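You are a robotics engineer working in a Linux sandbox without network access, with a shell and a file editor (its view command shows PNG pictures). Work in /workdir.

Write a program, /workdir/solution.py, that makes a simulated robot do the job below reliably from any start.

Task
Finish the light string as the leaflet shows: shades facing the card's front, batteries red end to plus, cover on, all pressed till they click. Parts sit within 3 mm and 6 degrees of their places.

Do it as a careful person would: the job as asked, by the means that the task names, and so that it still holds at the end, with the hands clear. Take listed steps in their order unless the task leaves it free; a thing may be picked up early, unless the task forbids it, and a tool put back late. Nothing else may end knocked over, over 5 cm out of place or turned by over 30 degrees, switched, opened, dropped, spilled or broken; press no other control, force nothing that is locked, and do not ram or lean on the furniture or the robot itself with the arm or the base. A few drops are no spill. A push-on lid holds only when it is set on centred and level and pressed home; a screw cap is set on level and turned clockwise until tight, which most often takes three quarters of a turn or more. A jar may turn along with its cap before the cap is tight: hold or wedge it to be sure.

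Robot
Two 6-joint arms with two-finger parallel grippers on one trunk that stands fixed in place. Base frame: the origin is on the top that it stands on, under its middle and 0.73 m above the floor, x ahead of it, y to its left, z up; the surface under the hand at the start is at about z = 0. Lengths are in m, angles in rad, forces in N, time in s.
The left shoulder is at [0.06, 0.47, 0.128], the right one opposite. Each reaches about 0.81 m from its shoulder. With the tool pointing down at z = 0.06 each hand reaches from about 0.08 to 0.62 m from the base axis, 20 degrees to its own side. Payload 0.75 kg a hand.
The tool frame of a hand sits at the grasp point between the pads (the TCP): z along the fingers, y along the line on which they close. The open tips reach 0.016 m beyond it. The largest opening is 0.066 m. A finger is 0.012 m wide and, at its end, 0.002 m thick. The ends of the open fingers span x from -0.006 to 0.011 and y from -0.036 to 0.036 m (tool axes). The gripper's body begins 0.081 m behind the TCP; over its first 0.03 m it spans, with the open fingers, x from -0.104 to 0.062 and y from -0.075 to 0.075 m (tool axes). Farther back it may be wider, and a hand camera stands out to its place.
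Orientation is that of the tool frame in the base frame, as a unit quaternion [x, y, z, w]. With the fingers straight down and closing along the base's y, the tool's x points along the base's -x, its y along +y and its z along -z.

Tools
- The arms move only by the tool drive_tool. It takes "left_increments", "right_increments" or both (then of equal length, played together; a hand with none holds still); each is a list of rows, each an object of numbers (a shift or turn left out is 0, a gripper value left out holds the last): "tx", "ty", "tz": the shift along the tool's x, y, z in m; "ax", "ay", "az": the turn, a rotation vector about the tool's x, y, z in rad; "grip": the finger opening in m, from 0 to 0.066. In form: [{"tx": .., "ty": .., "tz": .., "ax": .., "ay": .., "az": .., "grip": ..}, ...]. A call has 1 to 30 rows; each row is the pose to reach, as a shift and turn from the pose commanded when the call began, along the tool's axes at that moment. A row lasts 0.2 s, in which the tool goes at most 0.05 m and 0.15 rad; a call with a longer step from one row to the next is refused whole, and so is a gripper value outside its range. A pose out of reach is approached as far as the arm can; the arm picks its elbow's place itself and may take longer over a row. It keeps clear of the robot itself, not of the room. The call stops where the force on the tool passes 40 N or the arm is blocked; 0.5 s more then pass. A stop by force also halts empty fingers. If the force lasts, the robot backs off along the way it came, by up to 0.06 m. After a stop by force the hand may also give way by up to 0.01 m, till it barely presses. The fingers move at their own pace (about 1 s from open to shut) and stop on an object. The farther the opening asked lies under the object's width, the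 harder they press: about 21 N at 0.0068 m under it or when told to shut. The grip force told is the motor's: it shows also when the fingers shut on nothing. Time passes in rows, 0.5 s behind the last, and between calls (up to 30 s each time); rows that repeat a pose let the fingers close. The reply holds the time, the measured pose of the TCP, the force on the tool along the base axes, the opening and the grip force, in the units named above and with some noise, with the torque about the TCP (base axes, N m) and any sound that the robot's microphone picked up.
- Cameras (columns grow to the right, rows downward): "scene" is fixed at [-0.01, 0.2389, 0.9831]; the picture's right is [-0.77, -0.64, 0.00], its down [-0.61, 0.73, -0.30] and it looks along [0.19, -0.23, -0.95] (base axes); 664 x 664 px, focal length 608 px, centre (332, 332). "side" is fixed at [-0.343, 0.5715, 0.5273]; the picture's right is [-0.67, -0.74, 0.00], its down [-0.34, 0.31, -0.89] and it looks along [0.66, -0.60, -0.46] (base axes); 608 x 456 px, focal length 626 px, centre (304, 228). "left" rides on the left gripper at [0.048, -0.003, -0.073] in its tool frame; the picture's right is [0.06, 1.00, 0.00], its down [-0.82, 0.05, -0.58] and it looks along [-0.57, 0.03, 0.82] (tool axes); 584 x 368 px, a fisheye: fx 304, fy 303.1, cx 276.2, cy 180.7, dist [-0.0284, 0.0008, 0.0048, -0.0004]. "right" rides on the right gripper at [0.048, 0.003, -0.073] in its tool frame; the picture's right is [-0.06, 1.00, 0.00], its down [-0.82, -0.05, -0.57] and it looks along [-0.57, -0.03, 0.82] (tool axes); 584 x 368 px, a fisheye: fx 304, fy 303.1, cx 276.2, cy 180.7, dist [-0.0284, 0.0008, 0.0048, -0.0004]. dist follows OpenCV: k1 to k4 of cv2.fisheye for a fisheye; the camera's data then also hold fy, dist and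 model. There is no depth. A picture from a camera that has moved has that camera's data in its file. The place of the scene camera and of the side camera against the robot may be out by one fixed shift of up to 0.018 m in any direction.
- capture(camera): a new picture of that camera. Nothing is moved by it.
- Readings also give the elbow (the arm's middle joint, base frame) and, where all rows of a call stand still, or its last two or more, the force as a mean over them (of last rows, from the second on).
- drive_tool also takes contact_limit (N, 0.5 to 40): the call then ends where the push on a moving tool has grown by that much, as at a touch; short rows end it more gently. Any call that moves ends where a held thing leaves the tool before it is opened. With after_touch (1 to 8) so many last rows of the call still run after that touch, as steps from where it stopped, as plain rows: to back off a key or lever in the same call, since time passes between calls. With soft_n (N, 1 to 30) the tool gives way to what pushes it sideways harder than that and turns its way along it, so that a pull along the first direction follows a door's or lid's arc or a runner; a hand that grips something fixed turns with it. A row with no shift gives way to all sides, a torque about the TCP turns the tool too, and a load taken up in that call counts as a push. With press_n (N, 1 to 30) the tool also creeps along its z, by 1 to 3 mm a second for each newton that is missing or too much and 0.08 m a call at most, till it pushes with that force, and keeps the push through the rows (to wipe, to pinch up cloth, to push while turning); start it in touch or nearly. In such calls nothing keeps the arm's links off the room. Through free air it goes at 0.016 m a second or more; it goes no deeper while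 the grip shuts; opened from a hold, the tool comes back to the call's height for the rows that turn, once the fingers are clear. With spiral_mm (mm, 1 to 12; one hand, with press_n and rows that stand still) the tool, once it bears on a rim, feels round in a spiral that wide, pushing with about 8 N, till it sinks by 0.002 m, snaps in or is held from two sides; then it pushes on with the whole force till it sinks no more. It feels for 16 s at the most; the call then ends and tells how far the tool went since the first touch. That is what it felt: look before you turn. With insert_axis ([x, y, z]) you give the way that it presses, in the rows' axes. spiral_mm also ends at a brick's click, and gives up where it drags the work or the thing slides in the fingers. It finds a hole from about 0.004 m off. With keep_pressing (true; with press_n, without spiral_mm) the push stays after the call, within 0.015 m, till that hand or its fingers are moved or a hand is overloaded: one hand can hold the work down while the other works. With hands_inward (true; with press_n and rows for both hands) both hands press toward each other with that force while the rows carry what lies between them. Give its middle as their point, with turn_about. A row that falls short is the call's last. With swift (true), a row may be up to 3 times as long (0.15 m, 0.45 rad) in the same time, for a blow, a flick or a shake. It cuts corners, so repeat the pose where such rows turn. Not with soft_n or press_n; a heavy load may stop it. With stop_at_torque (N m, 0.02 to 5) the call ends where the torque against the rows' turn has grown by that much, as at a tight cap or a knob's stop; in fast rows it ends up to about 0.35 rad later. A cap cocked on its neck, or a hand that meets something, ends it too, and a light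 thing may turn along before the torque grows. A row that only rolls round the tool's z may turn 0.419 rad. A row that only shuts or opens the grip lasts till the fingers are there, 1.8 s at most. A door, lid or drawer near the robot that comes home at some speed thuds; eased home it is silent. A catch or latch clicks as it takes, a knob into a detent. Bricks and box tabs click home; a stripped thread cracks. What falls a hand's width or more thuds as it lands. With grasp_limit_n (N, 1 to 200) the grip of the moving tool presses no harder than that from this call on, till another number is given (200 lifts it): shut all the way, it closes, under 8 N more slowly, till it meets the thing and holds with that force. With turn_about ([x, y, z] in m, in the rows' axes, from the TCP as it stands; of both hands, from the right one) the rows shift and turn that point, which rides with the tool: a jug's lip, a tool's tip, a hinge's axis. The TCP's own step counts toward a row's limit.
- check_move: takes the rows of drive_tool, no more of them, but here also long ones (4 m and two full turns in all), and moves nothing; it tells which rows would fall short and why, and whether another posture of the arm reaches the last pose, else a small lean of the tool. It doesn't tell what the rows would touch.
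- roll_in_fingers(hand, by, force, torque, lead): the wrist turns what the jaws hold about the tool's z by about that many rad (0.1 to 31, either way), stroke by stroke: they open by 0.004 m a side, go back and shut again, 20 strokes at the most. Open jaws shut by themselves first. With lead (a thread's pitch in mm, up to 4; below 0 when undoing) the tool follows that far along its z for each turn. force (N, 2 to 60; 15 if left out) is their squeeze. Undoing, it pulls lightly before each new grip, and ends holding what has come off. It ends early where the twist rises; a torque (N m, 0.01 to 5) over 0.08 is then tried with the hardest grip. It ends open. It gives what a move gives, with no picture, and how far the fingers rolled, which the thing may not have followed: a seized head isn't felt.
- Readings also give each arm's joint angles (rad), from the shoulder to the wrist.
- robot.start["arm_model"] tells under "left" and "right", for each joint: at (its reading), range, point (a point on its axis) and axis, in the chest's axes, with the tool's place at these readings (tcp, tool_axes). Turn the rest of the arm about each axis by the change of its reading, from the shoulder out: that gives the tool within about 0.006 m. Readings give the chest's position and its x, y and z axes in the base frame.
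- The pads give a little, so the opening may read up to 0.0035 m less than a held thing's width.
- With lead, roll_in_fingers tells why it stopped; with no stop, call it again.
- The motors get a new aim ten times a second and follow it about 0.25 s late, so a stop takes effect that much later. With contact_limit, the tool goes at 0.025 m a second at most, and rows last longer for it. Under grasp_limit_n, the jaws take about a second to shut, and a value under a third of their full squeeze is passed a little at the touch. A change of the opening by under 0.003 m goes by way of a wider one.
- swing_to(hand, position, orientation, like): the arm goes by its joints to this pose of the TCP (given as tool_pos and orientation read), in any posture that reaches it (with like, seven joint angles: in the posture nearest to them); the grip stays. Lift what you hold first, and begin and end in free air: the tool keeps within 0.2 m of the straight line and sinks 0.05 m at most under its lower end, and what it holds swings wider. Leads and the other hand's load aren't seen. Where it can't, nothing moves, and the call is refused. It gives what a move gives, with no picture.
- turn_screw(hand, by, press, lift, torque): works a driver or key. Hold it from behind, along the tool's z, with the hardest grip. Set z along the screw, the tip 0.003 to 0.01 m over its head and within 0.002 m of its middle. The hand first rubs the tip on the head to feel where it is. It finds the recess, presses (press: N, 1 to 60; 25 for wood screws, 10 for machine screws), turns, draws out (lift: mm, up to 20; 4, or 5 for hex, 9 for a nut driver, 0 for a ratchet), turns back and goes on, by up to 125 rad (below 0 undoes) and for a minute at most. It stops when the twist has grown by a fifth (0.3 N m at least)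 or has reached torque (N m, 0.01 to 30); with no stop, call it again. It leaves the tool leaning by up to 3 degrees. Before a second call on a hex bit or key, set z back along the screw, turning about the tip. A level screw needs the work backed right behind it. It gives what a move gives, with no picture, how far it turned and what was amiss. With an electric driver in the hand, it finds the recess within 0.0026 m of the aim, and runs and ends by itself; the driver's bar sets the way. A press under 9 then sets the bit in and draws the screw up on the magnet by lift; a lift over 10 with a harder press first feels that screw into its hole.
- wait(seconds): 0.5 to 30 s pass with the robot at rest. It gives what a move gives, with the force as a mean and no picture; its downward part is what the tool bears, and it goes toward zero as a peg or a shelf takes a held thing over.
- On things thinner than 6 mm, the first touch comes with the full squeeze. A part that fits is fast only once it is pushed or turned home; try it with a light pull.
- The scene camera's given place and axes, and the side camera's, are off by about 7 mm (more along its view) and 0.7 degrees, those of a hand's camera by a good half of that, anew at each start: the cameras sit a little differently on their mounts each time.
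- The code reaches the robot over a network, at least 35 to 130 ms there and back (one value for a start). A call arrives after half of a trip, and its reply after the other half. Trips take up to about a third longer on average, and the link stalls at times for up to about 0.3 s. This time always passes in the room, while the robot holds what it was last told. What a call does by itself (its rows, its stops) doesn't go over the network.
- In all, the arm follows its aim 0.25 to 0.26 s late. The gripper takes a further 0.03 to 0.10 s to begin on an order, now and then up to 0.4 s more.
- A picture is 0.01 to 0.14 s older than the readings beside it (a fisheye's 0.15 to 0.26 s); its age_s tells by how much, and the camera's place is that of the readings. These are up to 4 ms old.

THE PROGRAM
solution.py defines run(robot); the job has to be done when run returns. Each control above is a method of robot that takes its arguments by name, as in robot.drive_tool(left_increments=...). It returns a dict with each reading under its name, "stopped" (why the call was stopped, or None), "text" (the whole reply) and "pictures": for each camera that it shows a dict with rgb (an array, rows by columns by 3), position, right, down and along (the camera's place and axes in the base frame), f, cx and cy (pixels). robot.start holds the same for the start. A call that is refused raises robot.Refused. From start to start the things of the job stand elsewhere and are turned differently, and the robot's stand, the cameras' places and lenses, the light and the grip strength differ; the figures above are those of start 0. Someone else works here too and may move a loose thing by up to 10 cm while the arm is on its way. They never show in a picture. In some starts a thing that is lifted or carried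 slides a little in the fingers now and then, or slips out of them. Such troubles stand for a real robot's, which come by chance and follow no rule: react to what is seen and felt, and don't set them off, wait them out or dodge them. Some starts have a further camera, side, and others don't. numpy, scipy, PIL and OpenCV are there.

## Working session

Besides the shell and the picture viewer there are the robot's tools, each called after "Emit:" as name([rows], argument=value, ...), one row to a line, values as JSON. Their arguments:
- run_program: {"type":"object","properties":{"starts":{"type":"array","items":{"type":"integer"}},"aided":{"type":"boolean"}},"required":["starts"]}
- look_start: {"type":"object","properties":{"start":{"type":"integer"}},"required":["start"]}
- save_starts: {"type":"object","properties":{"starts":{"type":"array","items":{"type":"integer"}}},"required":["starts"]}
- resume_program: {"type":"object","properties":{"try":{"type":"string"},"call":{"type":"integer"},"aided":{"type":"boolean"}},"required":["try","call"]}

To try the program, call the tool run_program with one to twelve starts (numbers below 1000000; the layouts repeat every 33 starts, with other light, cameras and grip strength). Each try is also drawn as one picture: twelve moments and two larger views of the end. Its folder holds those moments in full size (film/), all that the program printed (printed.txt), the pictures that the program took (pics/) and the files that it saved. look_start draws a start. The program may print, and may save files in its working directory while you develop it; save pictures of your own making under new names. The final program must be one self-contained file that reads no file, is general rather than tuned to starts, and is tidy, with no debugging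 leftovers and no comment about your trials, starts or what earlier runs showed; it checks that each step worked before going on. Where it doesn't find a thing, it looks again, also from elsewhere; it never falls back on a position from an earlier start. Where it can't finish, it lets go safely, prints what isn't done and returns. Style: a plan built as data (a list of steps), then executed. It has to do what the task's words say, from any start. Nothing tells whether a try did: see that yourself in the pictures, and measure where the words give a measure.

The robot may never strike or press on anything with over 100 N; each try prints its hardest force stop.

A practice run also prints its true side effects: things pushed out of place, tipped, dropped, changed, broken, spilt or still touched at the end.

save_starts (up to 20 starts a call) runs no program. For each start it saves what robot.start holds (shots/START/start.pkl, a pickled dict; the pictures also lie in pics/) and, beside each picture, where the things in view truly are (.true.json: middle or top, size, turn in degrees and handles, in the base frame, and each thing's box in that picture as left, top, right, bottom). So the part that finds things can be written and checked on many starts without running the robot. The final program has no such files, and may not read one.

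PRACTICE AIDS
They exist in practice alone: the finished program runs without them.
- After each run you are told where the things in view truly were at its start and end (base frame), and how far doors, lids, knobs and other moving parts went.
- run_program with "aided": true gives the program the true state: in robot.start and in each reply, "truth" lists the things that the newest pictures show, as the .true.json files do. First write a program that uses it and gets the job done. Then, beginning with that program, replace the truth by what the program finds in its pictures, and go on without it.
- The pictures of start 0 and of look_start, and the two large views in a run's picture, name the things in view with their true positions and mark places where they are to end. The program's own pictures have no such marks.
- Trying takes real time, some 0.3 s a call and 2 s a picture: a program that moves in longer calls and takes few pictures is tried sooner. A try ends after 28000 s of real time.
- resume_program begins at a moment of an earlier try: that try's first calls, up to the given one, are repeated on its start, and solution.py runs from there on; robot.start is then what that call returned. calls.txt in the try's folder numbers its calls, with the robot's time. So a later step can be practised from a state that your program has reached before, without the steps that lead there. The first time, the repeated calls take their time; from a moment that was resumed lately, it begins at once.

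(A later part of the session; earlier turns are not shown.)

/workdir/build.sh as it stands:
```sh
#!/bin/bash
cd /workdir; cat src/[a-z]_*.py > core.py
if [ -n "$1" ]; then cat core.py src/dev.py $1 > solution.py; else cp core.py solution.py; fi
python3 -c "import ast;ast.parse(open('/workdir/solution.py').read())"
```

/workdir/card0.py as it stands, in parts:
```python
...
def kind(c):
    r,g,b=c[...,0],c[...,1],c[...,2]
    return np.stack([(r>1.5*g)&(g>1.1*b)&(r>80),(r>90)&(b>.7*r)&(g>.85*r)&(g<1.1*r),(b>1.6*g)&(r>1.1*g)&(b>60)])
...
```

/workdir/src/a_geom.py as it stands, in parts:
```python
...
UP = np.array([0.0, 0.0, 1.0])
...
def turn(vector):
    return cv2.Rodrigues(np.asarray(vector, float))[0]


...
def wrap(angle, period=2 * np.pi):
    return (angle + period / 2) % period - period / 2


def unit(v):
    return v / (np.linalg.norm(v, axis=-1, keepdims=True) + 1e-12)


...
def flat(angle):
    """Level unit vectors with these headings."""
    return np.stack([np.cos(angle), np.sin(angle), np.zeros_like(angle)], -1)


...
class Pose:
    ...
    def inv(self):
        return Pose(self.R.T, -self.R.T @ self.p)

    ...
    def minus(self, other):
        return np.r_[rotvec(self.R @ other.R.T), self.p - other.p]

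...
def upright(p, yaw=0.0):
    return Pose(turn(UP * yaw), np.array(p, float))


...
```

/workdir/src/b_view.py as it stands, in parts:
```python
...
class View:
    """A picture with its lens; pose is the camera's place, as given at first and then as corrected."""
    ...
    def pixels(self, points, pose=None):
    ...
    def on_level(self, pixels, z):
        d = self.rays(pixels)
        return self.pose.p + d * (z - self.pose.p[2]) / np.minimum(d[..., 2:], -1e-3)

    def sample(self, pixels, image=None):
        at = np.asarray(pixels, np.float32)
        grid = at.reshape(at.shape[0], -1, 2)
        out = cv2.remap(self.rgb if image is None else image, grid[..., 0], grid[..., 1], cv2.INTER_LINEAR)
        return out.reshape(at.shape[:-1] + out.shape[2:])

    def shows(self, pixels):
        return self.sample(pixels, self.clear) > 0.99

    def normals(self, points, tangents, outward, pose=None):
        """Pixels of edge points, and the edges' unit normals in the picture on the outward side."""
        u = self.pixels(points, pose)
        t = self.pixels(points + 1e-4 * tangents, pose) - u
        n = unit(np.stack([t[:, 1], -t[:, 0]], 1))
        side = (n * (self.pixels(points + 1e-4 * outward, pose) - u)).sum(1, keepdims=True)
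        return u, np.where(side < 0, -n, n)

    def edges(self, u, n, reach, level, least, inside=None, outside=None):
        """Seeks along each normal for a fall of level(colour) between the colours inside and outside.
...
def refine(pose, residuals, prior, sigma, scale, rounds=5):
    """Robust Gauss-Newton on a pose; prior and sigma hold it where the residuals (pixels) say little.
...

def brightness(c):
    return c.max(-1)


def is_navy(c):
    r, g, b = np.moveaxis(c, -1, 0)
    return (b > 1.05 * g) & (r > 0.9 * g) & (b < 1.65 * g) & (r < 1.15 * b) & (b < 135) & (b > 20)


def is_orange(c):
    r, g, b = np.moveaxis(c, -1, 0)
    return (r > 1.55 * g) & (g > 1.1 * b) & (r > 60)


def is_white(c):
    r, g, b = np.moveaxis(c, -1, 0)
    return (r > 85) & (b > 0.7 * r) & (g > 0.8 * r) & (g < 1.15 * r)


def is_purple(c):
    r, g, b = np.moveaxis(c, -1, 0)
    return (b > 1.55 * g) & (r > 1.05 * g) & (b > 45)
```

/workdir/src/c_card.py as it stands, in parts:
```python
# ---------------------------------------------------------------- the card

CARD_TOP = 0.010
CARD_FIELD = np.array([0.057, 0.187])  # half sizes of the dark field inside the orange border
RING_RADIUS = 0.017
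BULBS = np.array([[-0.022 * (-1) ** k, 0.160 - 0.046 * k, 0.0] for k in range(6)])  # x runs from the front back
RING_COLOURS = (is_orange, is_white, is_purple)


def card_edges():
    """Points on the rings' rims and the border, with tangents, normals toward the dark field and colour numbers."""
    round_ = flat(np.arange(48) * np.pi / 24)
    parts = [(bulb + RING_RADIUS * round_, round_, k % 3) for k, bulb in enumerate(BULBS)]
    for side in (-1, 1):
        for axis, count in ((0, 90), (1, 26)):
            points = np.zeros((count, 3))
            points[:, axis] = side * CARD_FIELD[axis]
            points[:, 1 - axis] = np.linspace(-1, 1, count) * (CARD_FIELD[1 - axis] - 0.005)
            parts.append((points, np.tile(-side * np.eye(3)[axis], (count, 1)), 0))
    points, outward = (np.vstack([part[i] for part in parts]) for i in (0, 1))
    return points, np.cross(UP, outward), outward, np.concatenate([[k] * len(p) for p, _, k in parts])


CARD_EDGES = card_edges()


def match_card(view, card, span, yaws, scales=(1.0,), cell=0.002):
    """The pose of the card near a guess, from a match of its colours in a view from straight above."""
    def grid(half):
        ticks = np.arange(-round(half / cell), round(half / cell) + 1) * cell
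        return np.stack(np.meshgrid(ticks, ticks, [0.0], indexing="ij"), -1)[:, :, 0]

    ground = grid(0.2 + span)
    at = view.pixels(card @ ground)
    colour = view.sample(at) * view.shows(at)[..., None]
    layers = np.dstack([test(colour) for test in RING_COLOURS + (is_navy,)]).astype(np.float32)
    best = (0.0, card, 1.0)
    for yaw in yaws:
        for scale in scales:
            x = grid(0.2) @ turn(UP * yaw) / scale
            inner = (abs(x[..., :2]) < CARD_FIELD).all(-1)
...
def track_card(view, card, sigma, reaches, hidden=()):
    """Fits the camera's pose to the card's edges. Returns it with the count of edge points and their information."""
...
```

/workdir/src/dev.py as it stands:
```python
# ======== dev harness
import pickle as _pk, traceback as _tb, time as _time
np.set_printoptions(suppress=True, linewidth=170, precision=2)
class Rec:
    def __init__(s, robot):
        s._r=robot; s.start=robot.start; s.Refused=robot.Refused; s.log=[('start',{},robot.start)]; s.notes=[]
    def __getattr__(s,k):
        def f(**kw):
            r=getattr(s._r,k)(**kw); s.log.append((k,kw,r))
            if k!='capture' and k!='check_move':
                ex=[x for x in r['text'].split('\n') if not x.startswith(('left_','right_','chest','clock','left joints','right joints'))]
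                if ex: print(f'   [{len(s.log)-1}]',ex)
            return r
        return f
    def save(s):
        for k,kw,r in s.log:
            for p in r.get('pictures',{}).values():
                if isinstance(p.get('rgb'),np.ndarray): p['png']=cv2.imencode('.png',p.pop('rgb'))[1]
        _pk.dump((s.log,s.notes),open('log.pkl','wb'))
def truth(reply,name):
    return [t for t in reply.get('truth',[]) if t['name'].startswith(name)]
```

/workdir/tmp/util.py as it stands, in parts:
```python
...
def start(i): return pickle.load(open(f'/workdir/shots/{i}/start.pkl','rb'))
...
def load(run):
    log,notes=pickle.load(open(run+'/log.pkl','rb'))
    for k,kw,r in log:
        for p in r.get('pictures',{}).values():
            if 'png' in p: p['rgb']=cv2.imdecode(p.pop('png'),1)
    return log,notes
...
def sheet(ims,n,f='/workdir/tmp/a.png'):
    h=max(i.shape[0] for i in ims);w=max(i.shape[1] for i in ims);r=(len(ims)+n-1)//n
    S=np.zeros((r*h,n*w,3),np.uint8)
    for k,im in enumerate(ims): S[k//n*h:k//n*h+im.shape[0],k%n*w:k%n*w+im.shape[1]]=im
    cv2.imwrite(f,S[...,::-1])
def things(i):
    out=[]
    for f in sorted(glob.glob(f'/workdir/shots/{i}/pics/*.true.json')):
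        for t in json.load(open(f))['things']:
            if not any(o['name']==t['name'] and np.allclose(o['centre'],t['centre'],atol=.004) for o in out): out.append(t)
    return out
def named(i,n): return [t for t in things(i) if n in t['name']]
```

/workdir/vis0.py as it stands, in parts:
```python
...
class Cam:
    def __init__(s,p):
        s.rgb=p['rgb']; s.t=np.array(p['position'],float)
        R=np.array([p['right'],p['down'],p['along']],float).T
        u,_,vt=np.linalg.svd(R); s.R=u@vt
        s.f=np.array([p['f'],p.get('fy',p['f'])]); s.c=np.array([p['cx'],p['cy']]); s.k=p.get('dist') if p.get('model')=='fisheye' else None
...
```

```bash
cd /workdir; python3 - <<'E'
s=open('src/b_view.py').read()
i=s.index('def brightness(c):')
s=s[:i]+'''def brightness(c):
    return c.max(-1)


def tint(c):
    """Colours recast so that a change of hue counts for more than one of light."""
    return c @ np.array([[0.33, 1.0, 0.0], [0.33, -1.0, -1.5], [0.33, 0.0, 1.5]], np.float32)


def colour_test(red, blue, light):
    """A test for colours whose red/green and blue/green ratios and brightness lie in these ranges."""
    def test(c):
        g = c[..., 1] + 1
        values = ((c[..., 0] + 1) / g, (c[..., 2] + 1) / g, brightness(c))
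        return np.all([(v > low) & (v < high) for v, (low, high) in zip(values, (red, blue, light))], 0)
    return test


is_navy = colour_test((0.9, 1.45), (1.0, 1.65), (18, 135))
is_orange = colour_test((1.55, 9), (0, 0.85), (40, 256))
is_white = colour_test((0.87, 1.35), (0.72, 1.2), (50, 256))
is_purple = colour_test((1.18, 2.2), (1.3, 3), (18, 256))
is_lime = colour_test((0.7, 1.02), (0.2, 0.75), (55, 256))
is_green = colour_test((0.3, 0.93), (0.3, 1.0), (12, 125))
is_blue = colour_test((0.2, 0.93), (1.17, 3), (22, 256))
is_red = colour_test((2.4, 20), (0.45, 1.5), (25, 256))
is_wood = colour_test((1.17, 1.6), (0.45, 0.78), (45, 256))
'''
s=s.replace('''    def normals(self''','''    def from_above(self, middle, half, cell):
        """A level square around a point as seen from straight above: its points, their colours, and which are seen."""
        ticks = np.arange(-round(half / cell), round(half / cell) + 1) * cell
        points = np.stack(np.meshgrid(ticks, ticks, [0.0], indexing="ij"), -1)[:, :, 0] + middle
        at = self.pixels(points)
        return points, self.sample(at, cv2.GaussianBlur(self.rgb, (0, 0), 0.8)), self.shows(at)

    def normals(self''')
open('src/b_view.py','w').write(s)
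E
cat > src/e_parts.py <<'E'
# ---------------------------------------------------------------- the parts

def lathe(profile, count=60):
    """Points on a body of revolution about z, from (radius, height) pairs in mm."""
    round_ = flat(np.arange(count) * 2 * np.pi / count)
    return np.vstack([r * round_ + z * UP for r, z in profile]) / 1000


def rod(radius, start, end):
    """Points on a cylinder that lies on the table along y, in mm."""
    return lathe([(radius, start), (radius, end)])[:, [0, 2, 1]] + UP * radius / 1000


def block(x, y, low, high):
    return np.array([[i * x, j * y, z] for i in (-1, 1) for j in (-1, 1) for z in (low, high)]) / 1000


def is_ghostly(c):
    """How much less yellow than the table around it each place of a view from above is, from 0 to 1."""
    plain = is_white(c) & (brightness(c) > 0.45 * np.percentile(brightness(c), 80))
    blue = np.log((c[..., 2] + 3) / (c[..., 1] + 3))
    plain &= abs(blue - np.median(blue[plain])) < 0.11 if plain.any() else False
    around = cv2.blur(blue * plain, (41, 41)) / (cv2.blur(plain.astype(np.float32), (41, 41)) + 1e-3)
    return plain * ((blue - around) / 0.04).clip(0, 1)


def is_cell(c):
    return is_blue(c) | is_red(c)


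@dataclass(eq=False)
class Kind:
    """A kind of part. Its frame lies in the middle of its underside and is parallel to the card's once it is fitted."""
    name: str
    pieces: list  # convex pieces: points and colour test
    marks: list  # patches seen from above: colour test, place along y, half length, half width (none if round)
    level: float  # the height of those patches
    period: float  # the turn after which it is as good as before; 0 if any turn is
    waist: float  # the height at which it is gripped
    depth: float  # the place of that grip along the tool's z
    width: float  # its width there
    side: float = 0.0  # the hand's yaw against the part in the grip for fitting it
    profile: list = ()  # (radius, height) in mm of a shade's body
    face: list = ()  # dark ovals on the -x side: bearing and half width in degrees, height and half height in mm
    faint: bool = False

    @property
    def extent(self):
        return abs(np.vstack([points for points, _ in self.pieces])).max(0)


PUMPKIN_BODY = [(19.8 * np.cos(a) ** 0.85, 16 + 16 * np.sign(a) * abs(np.sin(a)) ** 0.85) for a in np.linspace(-1.1, 1.3, 21)]
GHOST_BODY = [(18, 0), (16.5, 6), (15.7, 14)] + [(15.5 * np.cos(a), 28.5 + 15.5 * np.sin(a)) for a in np.linspace(0, 1.4, 12)]
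CAULDRON_BODY = [(12, 0), (15.5, 4), (17.8, 9), (19, 15), (18.5, 29), (18.5, 32)]

PUMPKIN = Kind("pumpkin", [(lathe(PUMPKIN_BODY), is_orange), (lathe([(2.9, 31.5), (2.7, 39)]), is_green)],
               [(is_orange, 0, 0.018, None)], 0.018, 2 * np.pi, 0.017, 0.006, 0.040,
               profile=PUMPKIN_BODY, face=[(-26, 10, 21, 3), (26, 10, 21, 3), (0, 30, 9, 2)])
GHOST = Kind("ghost", [(lathe(GHOST_BODY), is_white)],
             [(is_ghostly, 0, 0.013, None)], 0.031, 2 * np.pi, 0.022, 0.006, 0.032,
             profile=GHOST_BODY, face=[(-20, 8, 29, 3), (20, 8, 29, 3), (0, 9, 20, 3)], faint=True)
CAULDRON = Kind("cauldron", [(lathe(CAULDRON_BODY), is_purple), (lathe([(15, 32), (15, 33)]), is_lime)],
                [(is_lime, 0, 0.014, None)], 0.033, 0, 0.017, 0.006, 0.038)
BATTERY = Kind("battery", [(rod(7, -11, 25), is_blue), (rod(7, -24, -11), is_red)],
               [(is_blue, 0.007, 0.017, 0.006), (is_red, -0.018, 0.006, 0.006)], 0.011, 2 * np.pi, 0.007, 0.0128, 0.014,
               side=np.pi / 2)
COVER = Kind("cover", [(block(29.5, 31.5, 0, 9), is_green), (block(5, 17, 20.9, 21), is_green)],
             [(is_green, 0, 0.030, 0.029)], 0.008, np.pi, 0.016, 0.0125, 0.010, side=np.pi / 2)


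def spot(view, kind, middle, half, cell=0.002):
    """What looks like this kind of part in a square of the table: (score from 0 to 1, pose), best first."""
    points, colour, seen = view.from_above([middle[0], middle[1], kind.level], half, cell)
    ticks = np.arange(-28, 29) * cell
    x, y = np.meshgrid(ticks, ticks, indexing="ij")
    layers = [(mark[0](colour) * seen).astype(np.float32) for mark in kind.marks]
    yaws = [0.0] if kind.marks[0][3] is None else np.arange(0, kind.period, np.pi / 24)
    responses = np.zeros((len(yaws),) + seen.shape, np.float32)
    for response, yaw in zip(responses, yaws):
        across, along = x * np.cos(yaw) + y * np.sin(yaw), y * np.cos(yaw) - x * np.sin(yaw)
        for layer, (_, place, length, width) in zip(layers, kind.marks):
            out = (np.hypot(x, y) - length if width is None
                   else np.maximum(abs(along - place) - length, abs(across) - width))
            inner, band = out < 0, (out > 0.004) & (out < 0.014)
            response += cv2.filter2D(layer, -1, inner / inner.sum() - 2 * band / band.sum()) / len(layers)
    best = responses.max(0)
    peaks = np.argwhere((best == cv2.dilate(best, np.ones((13, 13), np.uint8))) & (best > 0.2))
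    found = []
    for i, j in sorted(peaks, key=lambda ij: -best[tuple(ij)]):
        pose = upright(points[i, j] * [1, 1, 0], yaws[responses[:, i, j].argmax()])
        if all(np.linalg.norm(pose.p - other.p) > 0.02 for _, other in found):
            found.append((float(best[i, j]), pose))
    return found


def outline(view, cloud, pose):
    """Points on a convex piece's outline in the part's frame, with tangents and outward directions."""
    eye, middle = pose.inv() @ view.pose.p, cloud.mean(0)
    axes = np.linalg.svd((middle - eye)[None])[2]
    seen = (cloud - eye) @ axes.T
    seen = seen[:, 1:] / abs(seen[:, :1])
    hull = cv2.convexHull((seen * 1000).astype(np.float32), returnPoints=False)[:, 0]
    hull = np.r_[hull, hull[0]]
    run = np.r_[0, np.cumsum(np.linalg.norm(np.diff(seen[hull], axis=0), axis=1))]
    at = np.linspace(0, run[-1], int(np.clip(run[-1] * view.f[0] / 3, 24, 120)), endpoint=False)
    before, points, after = (np.stack([np.interp(at + d, run[:-1], c, period=run[-1]) for c in cloud[hull[:-1]].T], 1)
                             for d in (-0.003, 0, 0.003))
    return points, unit(after - before), unit(points - middle)


def fit_outline(view, kind, guess, sigma, reaches):
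    """Fits a part's pose to its outline. Returns it with the share of the outline in view that was found."""
    pose = guess
    for reach in reaches:
        matches, in_view = [], 0
        for cloud, test in kind.pieces:
            points, tangents, outward = outline(view, cloud, pose)
            u, n = view.normals(pose @ points, tangents @ pose.R.T, outward @ pose.R.T)
            found, w = view.edges(u, n, reach, tint, 4 if kind.faint else 6, inside=test)
            matches.append((points[w > 0], found[w > 0], n[w > 0]))
            in_view += (view.shows(u + 3 * n) & view.shows(u - 3 * n)).sum()
        points, found, n = (np.vstack(column) for column in zip(*matches))
        if len(points) < 10:
            return guess, 0.0
        pose, e, _ = refine(pose, lambda at: 0.25 * ((view.pixels(at @ points) - found) * n).sum(1),
                            guess, sigma, 0.25 * max(reach / 4, 0.7), 3)
    return pose, (abs(e) < 0.3).sum() / max(in_view, 30)


def unwrap(view, kind, pose):
    """A shade's side by height and degree from its -x side: heights in mm, darkness, and how squarely it is seen."""
    radii, heights = np.array(kind.profile).T
    z = np.arange(4, heights.max() - 3, 0.5)
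    r = np.interp(z, heights, radii)
    round_ = -flat(np.radians(np.arange(360)))
    points = pose @ ((r[:, None, None] * round_ + z[:, None, None] * UP) / 1000)
    normals = unit(round_ - np.gradient(r, z)[:, None, None] * UP) @ pose.R.T
    at = view.pixels(points)
    weight = ((normals * unit(view.pose.p - points)).sum(-1) - 0.12).clip(0, 0.4) * view.shows(at)
    light = view.sample(at)[..., 0] + 5
    plain = cv2.morphologyEx(light, cv2.MORPH_CLOSE, np.ones((21, 31), np.uint8))
    return z, ((0.85 - light / plain) / 0.3).clip(0, 1), weight


def find_face(view, kind, pose):
    """Turns a shade's pose about its axis to match the face. Returns it with how much of a face shows, from 0 to 1."""
    z, dark, weight = unwrap(view, kind, pose)
    bearing = wrap(np.arange(360), 360)
    face = np.any([np.hypot((bearing - b) / db, (z[:, None] - h) / dh) < 1 for b, db, h, dh in kind.face], 0)
    face = cv2.GaussianBlur(face.astype(np.float32), (1, 0), 0, sigmaY=2)

    def overlap(a, b):
        return np.fft.irfft(np.fft.rfft(a) * np.fft.rfft(b).conj()).sum(0)

    gain = overlap(2 * weight * dark, face) - overlap(weight, face ** 2)
    best = gain.argmax()
    near = np.arange(best - 6, best + 7)
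    top = (gain[near % 360] - 0.85 * gain[best]).clip(0) + 1e-9
    return pose @ upright([0, 0, 0], np.radians(top @ near / top.sum())), gain[best] / overlap(weight, face ** 2).max()


E
./build.sh; cat > tmp/det.py <<'E'
exec(open('tmp/util.py').read())
KN={'pumpkin shade':PUMPKIN,'ghost shade':GHOST,'cauldron shade':CAULDRON,'battery':BATTERY,'battery cover':COVER}
for i in range(40):
    st=start(i);v=View(st['pictures']['scene']);T=things(i)
    c=named(i,'card');c=np.array(c[0]['centre']) if c else np.array([.225,.04,0])
    s=f'{i}'
    for n,k in KN.items():
        F=spot(v,k,[.2,0],.56)
        F=[(a,p) for a,p in F if -.03<p.p[0]<c[0]+.24 and not(abs(p.p[:2]-c[:2])<[.08,.21]).all()]
        tr=[np.array(t['centre'])[:2] for t in T if t['name']==n]
        good=[];bad=[]
        for a,p in F:
            (good if tr and min(np.linalg.norm(p.p[:2]-t) for t in tr)<.03 else bad).append((a,p))
        s+=f" | {k.name[:3]} "+','.join(f'{a:.2f}' for a,p in good)+' '+' '.join(f'!{a:.2f}({p.p[0]-c[0]:.2f},{p.p[1]-c[1]:.2f})' for a,p in bad[:2] if a>.3)
    print(s)
E
time python3 tmp/det.py
```

```text
0 | pum 0.96,0.94  | gho 0.78,0.72 !0.51(0.17,-0.09) !0.49(-0.13,0.51) | cau 0.98,0.98 !0.33(0.21,0.14) | bat 0.85,0.85,0.37,0.31  | cov 0.99 
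1 | pum 0.97,0.97  | gho 0.78,0.71 !0.36(-0.28,-0.00) !0.35(-0.16,0.50) | cau 0.99,0.98  | bat 0.95,0.90 !0.46(0.05,-0.32) !0.37(0.01,-0.32) | cov 1.00 
2 | pum 0.97,0.89  | gho 0.91,0.64 !0.30(0.24,0.04) | cau 1.00,0.99  | bat 0.99,0.99 !0.50(0.01,-0.31) !0.50(0.05,-0.31) | cov 1.00 
3 | pum 0.97,0.57  | gho 0.90,0.72 !0.34(0.22,0.33) | cau 0.99,0.99  | bat 0.97,0.96 !0.49(0.00,-0.32) !0.49(0.04,-0.32) | cov 0.99 
4 | pum 0.94  | gho 0.85,0.77 !0.94(-0.14,0.52) !0.49(0.18,0.30) | cau 0.99,0.98 !0.35(0.21,0.12) | bat 0.89,0.78,0.33 !0.39(0.01,-0.32) !0.34(0.06,-0.33) | cov 0.99 
5 | pum 0.92  | gho 0.79,0.70 !0.61(-0.12,0.52) !0.50(0.17,0.34) | cau 0.98,0.98  | bat 0.90,0.90,0.43,0.42 !0.42(0.07,-0.30) | cov 1.00 !0.31(0.19,0.20)
6 | pum 0.96  | gho 0.88,0.68 !0.37(0.17,0.15) !0.32(-0.11,0.02) | cau 1.00,0.99  | bat 0.91,0.90 !0.41(0.03,-0.32) !0.40(0.06,-0.32) | cov 0.99 
7 | pum 0.97,0.90  | gho 0.90,0.82 !0.37(0.17,0.02) !0.37(0.13,-0.17) | cau 0.99,0.99 !0.33(-0.12,-0.30) | bat 0.92,0.90,0.46,0.39  | cov 0.96 
8 | pum 0.97,0.59  | gho 0.73,0.64 !0.51(-0.12,0.49) !0.43(0.18,0.44) | cau 1.00,0.99 !0.64(0.17,0.01) | bat 0.99,0.90 !0.49(0.06,-0.32) !0.41(0.03,-0.32) | cov 1.00 
9 | pum 0.95,0.72  | gho 0.81,0.76 !0.48(-0.20,0.50) !0.42(0.22,0.25) | cau 1.00,1.00  | bat 0.97,0.94 !0.49(0.06,-0.33) !0.46(0.00,-0.22) | cov 1.00 
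10 | pum 0.96,0.90  | gho 0.93,0.68 !0.46(0.23,0.12) !0.34(0.24,0.34) | cau 0.99,0.79 !0.65(0.18,-0.02) !0.56(-0.13,-0.23) | bat 0.92,0.91 !0.44(0.06,-0.32) !0.43(0.03,-0.32) | cov 1.00 
11 | pum 0.95  | gho 0.75,0.62 !0.56(0.23,0.08) !0.41(0.20,0.19) | cau 0.99,0.99  | bat 0.92,0.90 !0.44(0.04,-0.32) !0.41(0.01,-0.32) | cov 1.00 
12 | pum 1.00,0.97  | gho 0.89,0.75 !0.36(-0.21,0.01) !0.34(-0.20,-0.08) | cau 0.99,0.98 !0.45(-0.12,-0.35) | bat 0.86,0.84 !0.37(0.02,-0.31) !0.37(0.06,-0.31) | cov 0.99 
13 | pum 0.98,0.98  | gho 0.79,0.24 !0.40(-0.10,0.21) !0.40(0.24,-0.11) | cau 1.00,0.68  | bat 0.95,0.95,0.44,0.42  | cov 0.76 
14 | pum 0.94,0.93  | gho 0.69 !0.88(0.11,0.28) !0.41(-0.11,0.52) | cau 1.00,0.99 !0.35(-0.02,-0.40) !0.34(-0.04,-0.36) | bat 0.91,0.90,0.44,0.42  | cov 1.00 
15 | pum 0.97,0.90  | gho 0.86,0.67 !0.47(0.23,0.11) !0.39(-0.21,0.01) | cau 0.98,0.98 !0.71(0.17,0.12) !0.31(-0.17,-0.26) | bat 0.89,0.82 !0.39(0.01,-0.31) !0.39(0.03,-0.31) | cov 0.99 
16 | pum 0.98,0.96  | gho 0.79,0.70 !0.45(0.17,0.36) !0.43(0.13,0.36) | cau 1.00,1.00  | bat   | cov 0.59 
17 | pum 0.97,0.89  | gho 0.76,0.68 !0.64(-0.13,0.56) !0.53(0.18,0.12) | cau 0.97,0.95  | bat 0.97,0.95,0.49,0.47  | cov 1.00 
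18 | pum 0.98,0.93 !0.31(-0.01,0.52) | gho 0.86,0.66 !0.31(-0.21,0.01) | cau 1.00,0.99 !0.40(-0.09,-0.36) !0.33(0.19,0.12) | bat 0.95,0.93,0.46,0.44  | cov 0.98 
19 | pum 0.92,0.34  | gho 0.84,0.72 !0.41(-0.21,0.01) !0.35(-0.17,-0.03) | cau 0.99,0.97  | bat 0.87,0.87 !0.39(0.03,-0.31) !0.39(0.07,-0.31) | cov 0.96 
20 | pum 0.92,0.75  | gho 0.69,0.68 !0.45(0.13,0.36) !0.40(-0.21,0.01) | cau 0.98,0.95  | bat 0.92,0.92,0.44 !0.41(0.03,-0.30) | cov 0.98 
21 | pum 0.97,0.87  | gho 0.79,0.78 !0.56(-0.16,0.57) !0.47(0.24,0.14) | cau 1.00,0.98 !0.32(0.23,0.13) | bat 0.97,0.95 !0.49(0.04,-0.32) !0.46(0.01,-0.32) | cov 0.99 
22 | pum 0.94,0.90  | gho 0.70,0.67 !0.58(-0.04,0.50) !0.41(-0.19,0.36) | cau 0.99,0.97 !0.57(0.23,0.00) | bat 0.88,0.86,0.41,0.39  | cov 1.00 
23 | pum 0.97,0.95  | gho 0.90,0.76 !0.40(0.18,-0.21) !0.38(0.12,0.02) | cau 1.00,0.97 !0.53(0.22,0.04) !0.33(-0.07,-0.33) | bat 0.91,0.44 !0.44(-0.00,-0.31) | cov 0.64 
24 | pum 0.97,0.94  | gho 0.66,0.62 !0.54(-0.14,0.46) !0.50(0.14,0.37) | cau 0.99,0.98  | bat 0.86,0.74,0.39,0.33  | cov 0.97 
25 | pum 0.97  | gho 0.90,0.71 !0.47(0.11,0.52) !0.37(-0.27,-0.01) | cau 0.99,0.97 !0.65(0.21,0.07) | bat 0.89,0.88 !0.46(0.00,-0.21) !0.40(0.01,-0.33) | cov 1.00 
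26 | pum 0.98 !0.34(-0.06,0.47) !0.31(0.00,-0.30) | gho 0.81,0.45 !0.63(-0.14,0.50) !0.44(0.24,0.23) | cau 0.97,0.93 !0.37(-0.11,-0.38) !0.36(-0.07,-0.37) | bat 0.87 !0.47(0.01,-0.32) | cov 0.96 
27 | pum 0.98,0.96  | gho 0.86,0.72 !0.41(0.24,-0.25) | cau 1.00,1.00 !0.49(-0.15,-0.33) !0.31(-0.19,-0.33) | bat 0.96,0.94,0.50,0.46 !0.47(0.04,-0.31) | cov 0.99 
28 | pum 0.97,0.83  | gho 0.81,0.71 !0.30(-0.23,0.00) | cau 0.99,0.99  | bat 0.91,0.91 !0.44(0.06,-0.32) !0.44(0.03,-0.32) | cov 1.00 
29 | pum 0.97,0.51  | gho 0.85,0.73 !0.63(0.23,0.31) !0.47(0.23,-0.19) | cau 0.98,0.98 !0.47(0.22,0.17) | bat 0.94,0.92,0.46,0.44  | cov 1.00 
30 | pum 0.97,0.96  | gho 0.67,0.25 !0.42(0.15,0.31) !0.40(0.10,0.36) | cau 0.99,0.30 !0.44(0.23,0.04) | bat 0.98,0.94 !0.47(0.07,-0.32) !0.46(0.03,-0.32) | cov 0.89 
31 | pum  !1.00(-0.15,0.22) !0.98(-0.07,-0.37) | gho  !0.90(-0.01,0.34) !0.78(-0.13,-0.13) | cau  !0.99(0.13,0.29) !0.98(-0.15,0.31) | bat 0.30,0.27 !0.72(0.06,-0.25) !0.69(0.02,-0.24) | cov  !0.97(-0.12,-0.22)
32 | pum 0.97  | gho 0.86,0.77 !0.55(0.21,0.17) !0.54(0.21,-0.06) | cau 0.99,0.98  | bat 0.95,0.95,0.44 !0.46(0.04,-0.30) | cov 0.99 
33 | pum 0.97,0.84 !0.31(0.02,0.48) | gho 0.68 !0.87(0.11,0.36) !0.49(0.18,0.42) | cau 1.00,1.00 !0.80(0.22,0.16) | bat 0.95,0.92,0.46,0.46  | cov 0.99 
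34 | pum 0.98  | gho 0.81,0.69 !0.39(0.18,0.32) !0.38(0.19,-0.04) | cau 1.00,0.99 !0.42(0.22,-0.07) !0.42(-0.09,-0.32) | bat 0.87,0.34 !0.37(-0.01,-0.31) !0.37(0.02,-0.31) | cov 1.00 
35 | pum 0.95,0.93  | gho 0.84,0.68 !0.72(-0.15,0.49) !0.70(-0.06,0.49) | cau 0.99 !0.39(0.10,0.28) | bat 0.97,0.92,0.49 !0.44(-0.01,-0.31) | cov 1.00 
36 | pum 0.96,0.94  | gho 0.88,0.77 !0.45(0.04,0.47) !0.38(0.18,0.20) | cau 0.99,0.99  | bat 0.95,0.93 !0.49(0.06,-0.32) !0.47(0.02,-0.32) | cov 1.00 
37 | pum 0.95,0.62  | gho 0.80,0.76 !0.36(-0.27,-0.00) !0.33(0.11,0.51) | cau 1.00,0.99  | bat 0.97 !0.47(0.02,-0.32) | cov 0.99 
38 | pum 0.97,0.86  | gho 0.78,0.69 !0.33(-0.28,0.05) !0.31(0.15,0.27) | cau 1.00,0.99 !0.37(0.19,0.18) | bat 0.97,0.95 !0.49(0.04,-0.33) !0.47(0.01,-0.33) | cov 1.00 
39 | pum 0.98,0.96  | gho 0.73,0.70 !0.52(0.22,0.11) !0.46(0.21,0.22) | cau 0.99,0.50  | bat 0.93,0.74 !0.46(0.05,-0.33) !0.44(0.01,-0.33) | cov 1.00 
real	1m14.429s
user	1m14.143s
sys	0m0.888s
```

```bash
cd /workdir
cat > tmp/t.py <<'E'
exec(open('tmp/util.py').read())
log,notes=load('runs/009_start1')
card=upright([.275,.04,CARD_TOP]);ims=[]
for n in notes:
    if n[4]<200: continue
    v=View(log[n[0]][2]['pictures'][n[1]]);v.pose=Pose(*n[2])
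    v.pose,cnt,_=track_card(v,card,[.01]*3+[.003]*3,(4,2,2))
    out=[]
    for a,b,o in (([-.018,-.171],[.018,-.171],[0,1]),([-.018,-.184],[.018,-.184],[0,-1]),([-.023,-.174],[-.023,-.181],[-1,0]),([.023,-.174],[.023,-.181],[1,0]),([-.05,-.187],[.05,-.187],[0,1])):
        P=card@np.c_[np.linspace(a,b,14),np.zeros(14)];o=np.r_[o,0.];t=np.cross(UP,o)
        u,nn=v.normals(P,np.tile(t,(14,1)),np.tile(o,(14,1)))
        f,w=v.edges(u,nn,4,brightness,10,inside=lambda c:is_red(c)|is_orange(c))
        q=card.inv()@v.on_level(f[w>0],CARD_TOP) if w.sum()>3 else np.full((1,3),np.nan)
        out.append(np.median(q@abs(o))*1e3)
    print(n[0],cnt,np.array(out))
    if len(ims)<2:
        pts,c,s=v.from_above([.275,-.1,CARD_TOP],.09,.0003);ims.append((255*(c/255)**.7).astype(np.uint8))
sheet(ims,2)
# pole & base
for i in (0,1,2,8,14):
    st=start(i);print(i,[np.round(x,3) for x in st['pictures']['scene']['position']])
E
python3 tmp/t.py
```

```text
6 386 [    nan -184.17  -24.33     nan -187.09]
8 415 [-171.89 -184.06  -24.2    24.11 -187.  ]
64 262 [-172.32     nan  -24.27   24.21 -187.03]
151 382 [-171.84     nan  -24.12   24.17     nan]
154 268 [    nan -184.11  -24.24   24.   -187.02]
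158 382 [nan nan nan nan nan]
0 [np.float64(-0.01), np.float64(0.239), np.float64(0.983)]
1 [np.float64(0.438), np.float64(0.024), np.float64(1.024)]
2 [np.float64(-0.132), np.float64(-0.17), np.float64(0.991)]
8 [np.float64(-0.049), np.float64(0.06), np.float64(1.048)]
14 [np.float64(-0.114), np.float64(-0.268), np.float64(1.026)]
```

```bash
cd /workdir; python3 - <<'E'
import re
s=open('src/c_card.py').read()
s='''# ---------------------------------------------------------------- the card

CARD_TOP = 0.010
CARD_FIELD = np.array([0.057, 0.187])  # half sizes of the dark field inside the orange border
RING_RADIUS = 0.017
BULBS = np.array([[-0.022 * (-1) ** k, 0.160 - 0.046 * k, 0.0] for k in range(6)])  # x runs from the front back
BOX = np.array([0.0, -0.1385, 0.0])
PRINT_COLOURS = (is_orange, is_white, is_purple, is_red)


def card_edges():
    """Points on the rims of the rings, the border and the plus label: normals toward the dark field, colour numbers."""
    round_ = flat(np.arange(48) * np.pi / 24)
    parts = [(bulb + RING_RADIUS * round_, round_, k % 3) for k, bulb in enumerate(BULBS)]
    for middle, half, sense, colour in ((0.0, CARD_FIELD, -1, 0), (-0.178, (0.0242, 0.006), 1, 3)):
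        for side in (-1, 1):
            for axis in (0, 1):
                along = np.arange(0.003 - half[1 - axis], half[1 - axis] - 0.002, 0.003)
                points = np.zeros((len(along), 3))
                points[:, axis], points[:, 1 - axis] = side * half[axis], along
                parts.append((points + [0, middle, 0], np.tile(sense * side * np.eye(3)[axis], (len(along), 1)), colour))
    points, outward = (np.vstack([part[i] for part in parts]) for i in (0, 1))
    return points, np.cross(UP, outward), outward, np.concatenate([[k] * len(p) for p, _, k in parts])


CARD_EDGES = card_edges()


def match_card(view, card, span, yaws, scales=(1.0,), cell=0.003):
    """The card near a guess, from a match of its colours seen from above. Returns its pose and its apparent scale."""
    points, colour, seen = view.from_above(card.p, 0.21 + span, cell)
    layers = np.dstack([test(colour) & seen for test in PRINT_COLOURS[:3] + (is_navy,)]).astype(np.float32)
    margin = round(span / cell)
    square = points[margin:-margin, margin:-margin] - card.p
    best = (0.0, card, 1.0)
    for yaw in card.yaw + np.asarray(yaws):
        for scale in scales:
            x = square @ turn(UP * yaw) / scale
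            inner = (abs(x[..., :2]) < CARD_FIELD).all(-1)
            rim = (abs(x[..., :2]) < CARD_FIELD + 0.012).all(-1) & ~inner
            pattern = inner[..., None] * [-0.3, -0.3, -0.3, 0.1] + rim[..., None] * [0, 0, 0, -0.5]
            for k, bulb in enumerate(BULBS):
                d = np.linalg.norm(x - bulb, axis=-1)
                pattern[d < RING_RADIUS] = [0, 0, 0, -0.5]
                pattern[(d < RING_RADIUS) & (d > 0.010), k % 3] = 1
            response = cv2.matchTemplate(layers, pattern.astype(np.float32), cv2.TM_CCORR)
            _, score, _, (j, i) = cv2.minMaxLoc(response / scale ** 2)
            if score > best[0]:
                best = (score, upright(card.p + [(i - margin) * cell, (j - margin) * cell, 0], yaw), scale)
    return best[1:]


def track_card(view, card, sigma, reaches):
    """Fits the camera's pose to the card's edges. Returns it with the count of edge points and their information."""
    points, tangents, outward, colours = CARD_EDGES
    points, tangents, outward = card @ points, tangents @ card.R.T, outward @ card.R.T
    rows = np.arange(len(points))
    pose = view.pose
    for reach in reaches:
        u, n = view.normals(points, tangents, outward, pose)
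        found, w = view.edges(u, n, reach, brightness, 9, outside=is_navy,
                              inside=lambda c: np.stack([test(c) for test in PRINT_COLOURS])[colours, rows])
        seen = w > 0
        pose, e, info = refine(pose, lambda at: ((view.pixels(points[seen], at) - found[seen]) * n[seen]).sum(1),
                               view.pose, sigma, reach / 5, 3)
    return pose, int((abs(e) < 0.7).sum()), info


'''
open('src/c_card.py','w').write(s)
s=open('src/e_parts.py').read()
s=s.replace('''    responses = np.zeros((len(yaws),) + seen.shape, np.float32)''','''    responses = np.ones((len(yaws),) + seen.shape, np.float32)''')
s=s.replace('''            response += cv2.filter2D(layer, -1, inner / inner.sum() - 2 * band / band.sum()) / len(layers)''','''            np.minimum(response, cv2.filter2D(layer, -1, inner / inner.sum() - 1.5 * band / band.sum()), out=response)''')
s=s.replace('''

def is_cell(c):
    return is_blue(c) | is_red(c)
''','')
s=s.replace('''

def spot(''','''
TWINE = Kind("twine", [(lathe([(37, 0), (37, 72)]), is_wood)], [(is_wood, 0, 0.036, None)], 0.04, 0, 0, 0, 0)


def spot(''',1).replace("side=np.pi / 2)\n\nTWINE","side=np.pi / 2)\nTWINE")
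s=s.replace("0.45 * np.percentile","0.55 * np.percentile")
open('src/e_parts.py','w').write(s)
E
./build.sh; cat > tmp/t.py <<'E'
exec(open('tmp/util.py').read())
import time
for i in range(40):
    st=start(i);v=View(st['pictures']['scene']);T=things(i)
    c=named(i,'card');c=np.array(c[0]['centre']) if c else np.array([.225,.04,0])
    t0=time.time()
    card,sc=match_card(v,upright([.25,0,CARD_TOP]),.15,np.radians(np.arange(-21,22,3)))
    pose,n,_=track_card(v,card,[.012]*3+[.015]*3,(6,4,2,2));d=pose.minus(v.pose);v.pose=pose
    F=spot(v,TWINE,card.p,.56)
    tw=named(i,'twine');tw=np.array(tw[0]['centre'])
    md=min(np.linalg.norm(np.array(t['centre'])[:2]-tw[:2]) for t in T if 'shade' in t['name'])
    err=[]
    for nme,k in (('pumpkin',PUMPKIN),('cauldron',CAULDRON)):
        for a,p in spot(v,k,card.p,.5)[:2]:
            if a>.8: err.append(min(np.linalg.norm((card.inv()@p.p-(np.array(t['centre'])-c))[:2]) for t in named(i,nme)))
    print(i,'card',(card.p-c)[:2]*1e3,round(np.degrees(card.yaw)),n,np.degrees(d[:3]),d[3:]*1e3,'err',np.round(np.array(err)*1e3),f'twine {md:.3f}',[(round(a,2),bool(np.linalg.norm((p.p-tw)[:2])<.05)) for a,p in F[:2]])
E
python3 tmp/t.py
```

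```text
0 card [-25.  10.] 0 30 [ 0.67  0.29 -0.57] [-4.33 -8.45 16.18] err [26. 21. 25. 24.] twine 0.145 [(0.89, True), (0.44, False)]
1 card [-25. -40.] 0 7 [ 0.03 -0.04  0.03] [-0.6   1.67 -6.75] err [46. 45. 45. 43.] twine 0.145 [(0.91, True), (0.4, False)]
2 card [-25.  10.] 0 44 [ 0.81 -0.3   0.87] [ -2.38 -15.03 -17.26] err [24. 16. 26. 25.] twine 0.139 [(0.58, True), (0.54, True)]
3 card [-25.  10.] 0 12 [-0.27  0.12  0.42] [ 2.53  6.39 -7.02] err [17. 17. 16.] twine 0.162 [(0.64, True), (0.49, False)]
4 card [-25. -40.] 0 16 [-0.59  0.16  0.88] [-17.41  10.5   58.67] err [49. 55. 56.] twine 0.117 [(0.88, True), (0.41, False)]
5 card [-25.  10.] 0 24 [ 0.17 -0.13  0.05] [  0.84  -1.37 -10.63] err [33. 33. 34.] twine 0.118 [(0.69, True), (0.43, False)]
6 card [25. 10.] 0 17 [ 0.56  0.03 -1.24] [ 6.5   5.66 -3.85] err [13. 13. 17.] twine 0.082 [(0.77, True), (0.45, False)]
7 card [-25.  60.] 0 14 [-0.05  0.05  0.3 ] [  8.47  11.46 -28.29] err [47. 30. 46. 49.] twine 0.125 [(0.6, True), (0.54, False)]
8 card [-25.  10.] 0 8 [-1.23  0.12  4.64] [-8.21  0.67 30.26] err [22. 17. 19.] twine 0.111 [(0.8, True), (0.48, False)]
9 card [ 25. -40.] 0 12 [ 0.19 -0.41 -0.54] [-7.78  7.32 26.95] err [42. 43. 40.] twine 0.110 [(0.66, True), (0.47, False)]
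10 card [-25.  10.] 0 6 [ 0.19 -0.17 -1.12] [ 1.61 -3.83 -0.49] err [49. 41. 50.] twine 0.229 [(0.74, True), (0.45, False)]
11 card [-25.  10.] 0 21 [ 1.12 -0.17 -2.1 ] [-16.48  -8.73  37.44] err [22. 29. 38.] twine 0.095 [(0.53, True), (0.46, False)]
12 card [ 25. -40.] 0 65 [ 0.4  -0.    0.13] [  7.56 -11.85   6.5 ] err [36. 42. 46. 44.] twine 0.092 [(0.66, True), (0.44, False)]
13 card [-25.  60.] 0 6 [0.22 0.09 0.24] [-1.88  3.77  0.57] err [53. 51. 52.] twine 0.167 [(0.95, True), (0.45, False)]
14 card [-25.  10.] 0 22 [-0.33 -0.16  0.38] [ 11.32   4.92 -11.89] err [49. 50. 49. 49.] twine 0.095 [(0.62, True), (0.55, True)]
15 card [ 25. -40.] 0 30 [-1.01 -0.52  2.51] [-25.99   0.8   47.59] err [54. 23. 50. 61.] twine 0.184 [(0.54, True), (0.43, False)]
16 card [-25. -40.] 0 13 [-0.32 -0.01  1.31] [ 12.88  10.28 -62.84] err [78. 52. 44. 44.] twine 0.129 [(0.82, True), (0.41, False)]
17 card [-25.  60.] 0 12 [ 0.35  0.25 -0.17] [-20.17 -11.18  62.78] err [43. 72. 47. 43.] twine 0.209 [(0.63, True), (0.46, False)]
18 card [ 25. -40.] 0 8 [-0.14 -0.   -0.77] [  3.99  14.31 -34.06] err [63. 45. 44. 45.] twine 0.154 [(0.59, True), (0.56, True)]
19 card [ 25. -40.] 0 147 [ 0.11 -0.33  0.19] [ 4.87 -5.63 -2.69] err [44. 43. 44.] twine 0.130 [(0.54, True), (0.43, False)]
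20 card [ 25. -40.] 0 77 [ 0.02 -0.19 -0.13] [ 12.46  -7.14 -63.37] err [42. 38. 36.] twine 0.093 [(0.39, False), (0.37, False)]
21 card [-25.  10.] 0 9 [-0.    0.18  0.89] [  8.71  -1.02 -35.9 ] err [29. 21. 26. 30.] twine 0.125 [(0.88, True), (0.46, False)]
22 card [-25. -40.] 0 26 [ 0.85 -0.12 -3.97] [ 18.25  -9.9  -30.6 ] err [69. 81. 62. 50.] twine 0.188 [(0.66, True), (0.46, False)]
23 card [-25. -40.] 0 15 [ 0.18  0.06 -0.16] [  5.78   5.47 -28.97] err [45. 55. 41. 42.] twine 0.108 [(0.79, True), (0.47, False)]
24 card [-25.  10.] 0 474 [-0.2  -1.94 -0.45] [-46.57   2.72  -2.58] err [2. 1. 1. 1.] twine 0.144 [(0.86, True), (0.48, False)]
25 card [-25. -40.] 0 12 [-0.49  0.21  1.74] [-13.23   5.32  40.22] err [38. 43. 40.] twine 0.110 [(0.75, True), (0.47, False)]
26 card [-25.  10.] 0 6 [ 0.05 -0.06 -0.07] [  2.57   0.91 -12.92] err [27. 28. 26.] twine 0.143 [(0.81, True), (0.48, False)]
27 card [-25. -40.] 0 28 [ 0.68  0.86 -1.34] [ 21.59  10.21 -56.95] err [68. 54. 44. 32.] twine 0.150 [(0.58, True), (0.57, True)]
28 card [-25.  10.] 0 20 [-1.51  0.08  3.42] [-43.72  -0.55 108.46] err [ 8.  4. 32.] twine 0.112 [(0.52, True), (0.41, True)]
29 card [-25.  10.] 0 41 [-0.25  0.16 -0.4 ] [ 4.01  8.74 -4.32] err [18. 16. 16.] twine 0.110 [(0.69, True), (0.46, False)]
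30 card [-25.  10.] 0 21 [ 0.21 -0.19 -0.07] [ 6.1   2.25 14.11] err [58. 50. 50.] twine 0.102 [(0.44, False), (0.42, False)]
31 card [ 25. -40.] 0 19 [ 0.14 -0.36 -0.56] [ 4.24 -4.53 22.04] err [78. 63. 80. 81.] twine 0.141 [(0.54, True), (0.47, False)]
32 card [-25.  10.] 0 557 [-0.32 -1.11  0.1 ] [-32.83   6.73  -8.4 ] err [3. 2. 2.] twine 0.107 [(0.86, True), (0.46, False)]
33 card [-25.  10.] 0 14 [-0.3  -0.17  0.08] [-3.98  1.62 22.99] err [43. 53. 39. 46.] twine 0.145 [(0.82, True), (0.47, False)]
34 card [-25. -40.] 0 31 [-0.13  0.51  2.03] [ 11.61   4.03 -55.24] err [37. 45. 34.] twine 0.145 [(0.83, True), (0.51, False)]
35 card [-25.  10.] 0 548 [-0.16 -0.85 -0.1 ] [-23.83  10.04  -5.06] err [2. 2. 1.] twine 0.137 [(0.46, False), (0.43, True)]
36 card [-25.  10.] 0 37 [ 0.69  0.04 -0.22] [  4.13  -3.67 -20.53] err [28. 31. 32. 32.] twine 0.162 [(0.75, True), (0.45, False)]
37 card [-25. -40.] 0 12 [-0.2   0.02  0.84] [-9.68  2.34 60.74] err [49. 55. 56.] twine 0.117 [(0.67, True), (0.43, False)]
38 card [-25.  10.] 0 8 [ 0.13 -0.06 -0.05] [  0.72   4.63 -11.14] err [22. 26. 26. 26.] twine 0.118 [(0.6, True), (0.46, False)]
39 card [25. 10.] 0 8 [-0.17 -0.2   0.32] [ 3.14 -5.28 28.14] err [36. 47. 34.] twine 0.083 [(0.5, False), (0.32, False)]
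```

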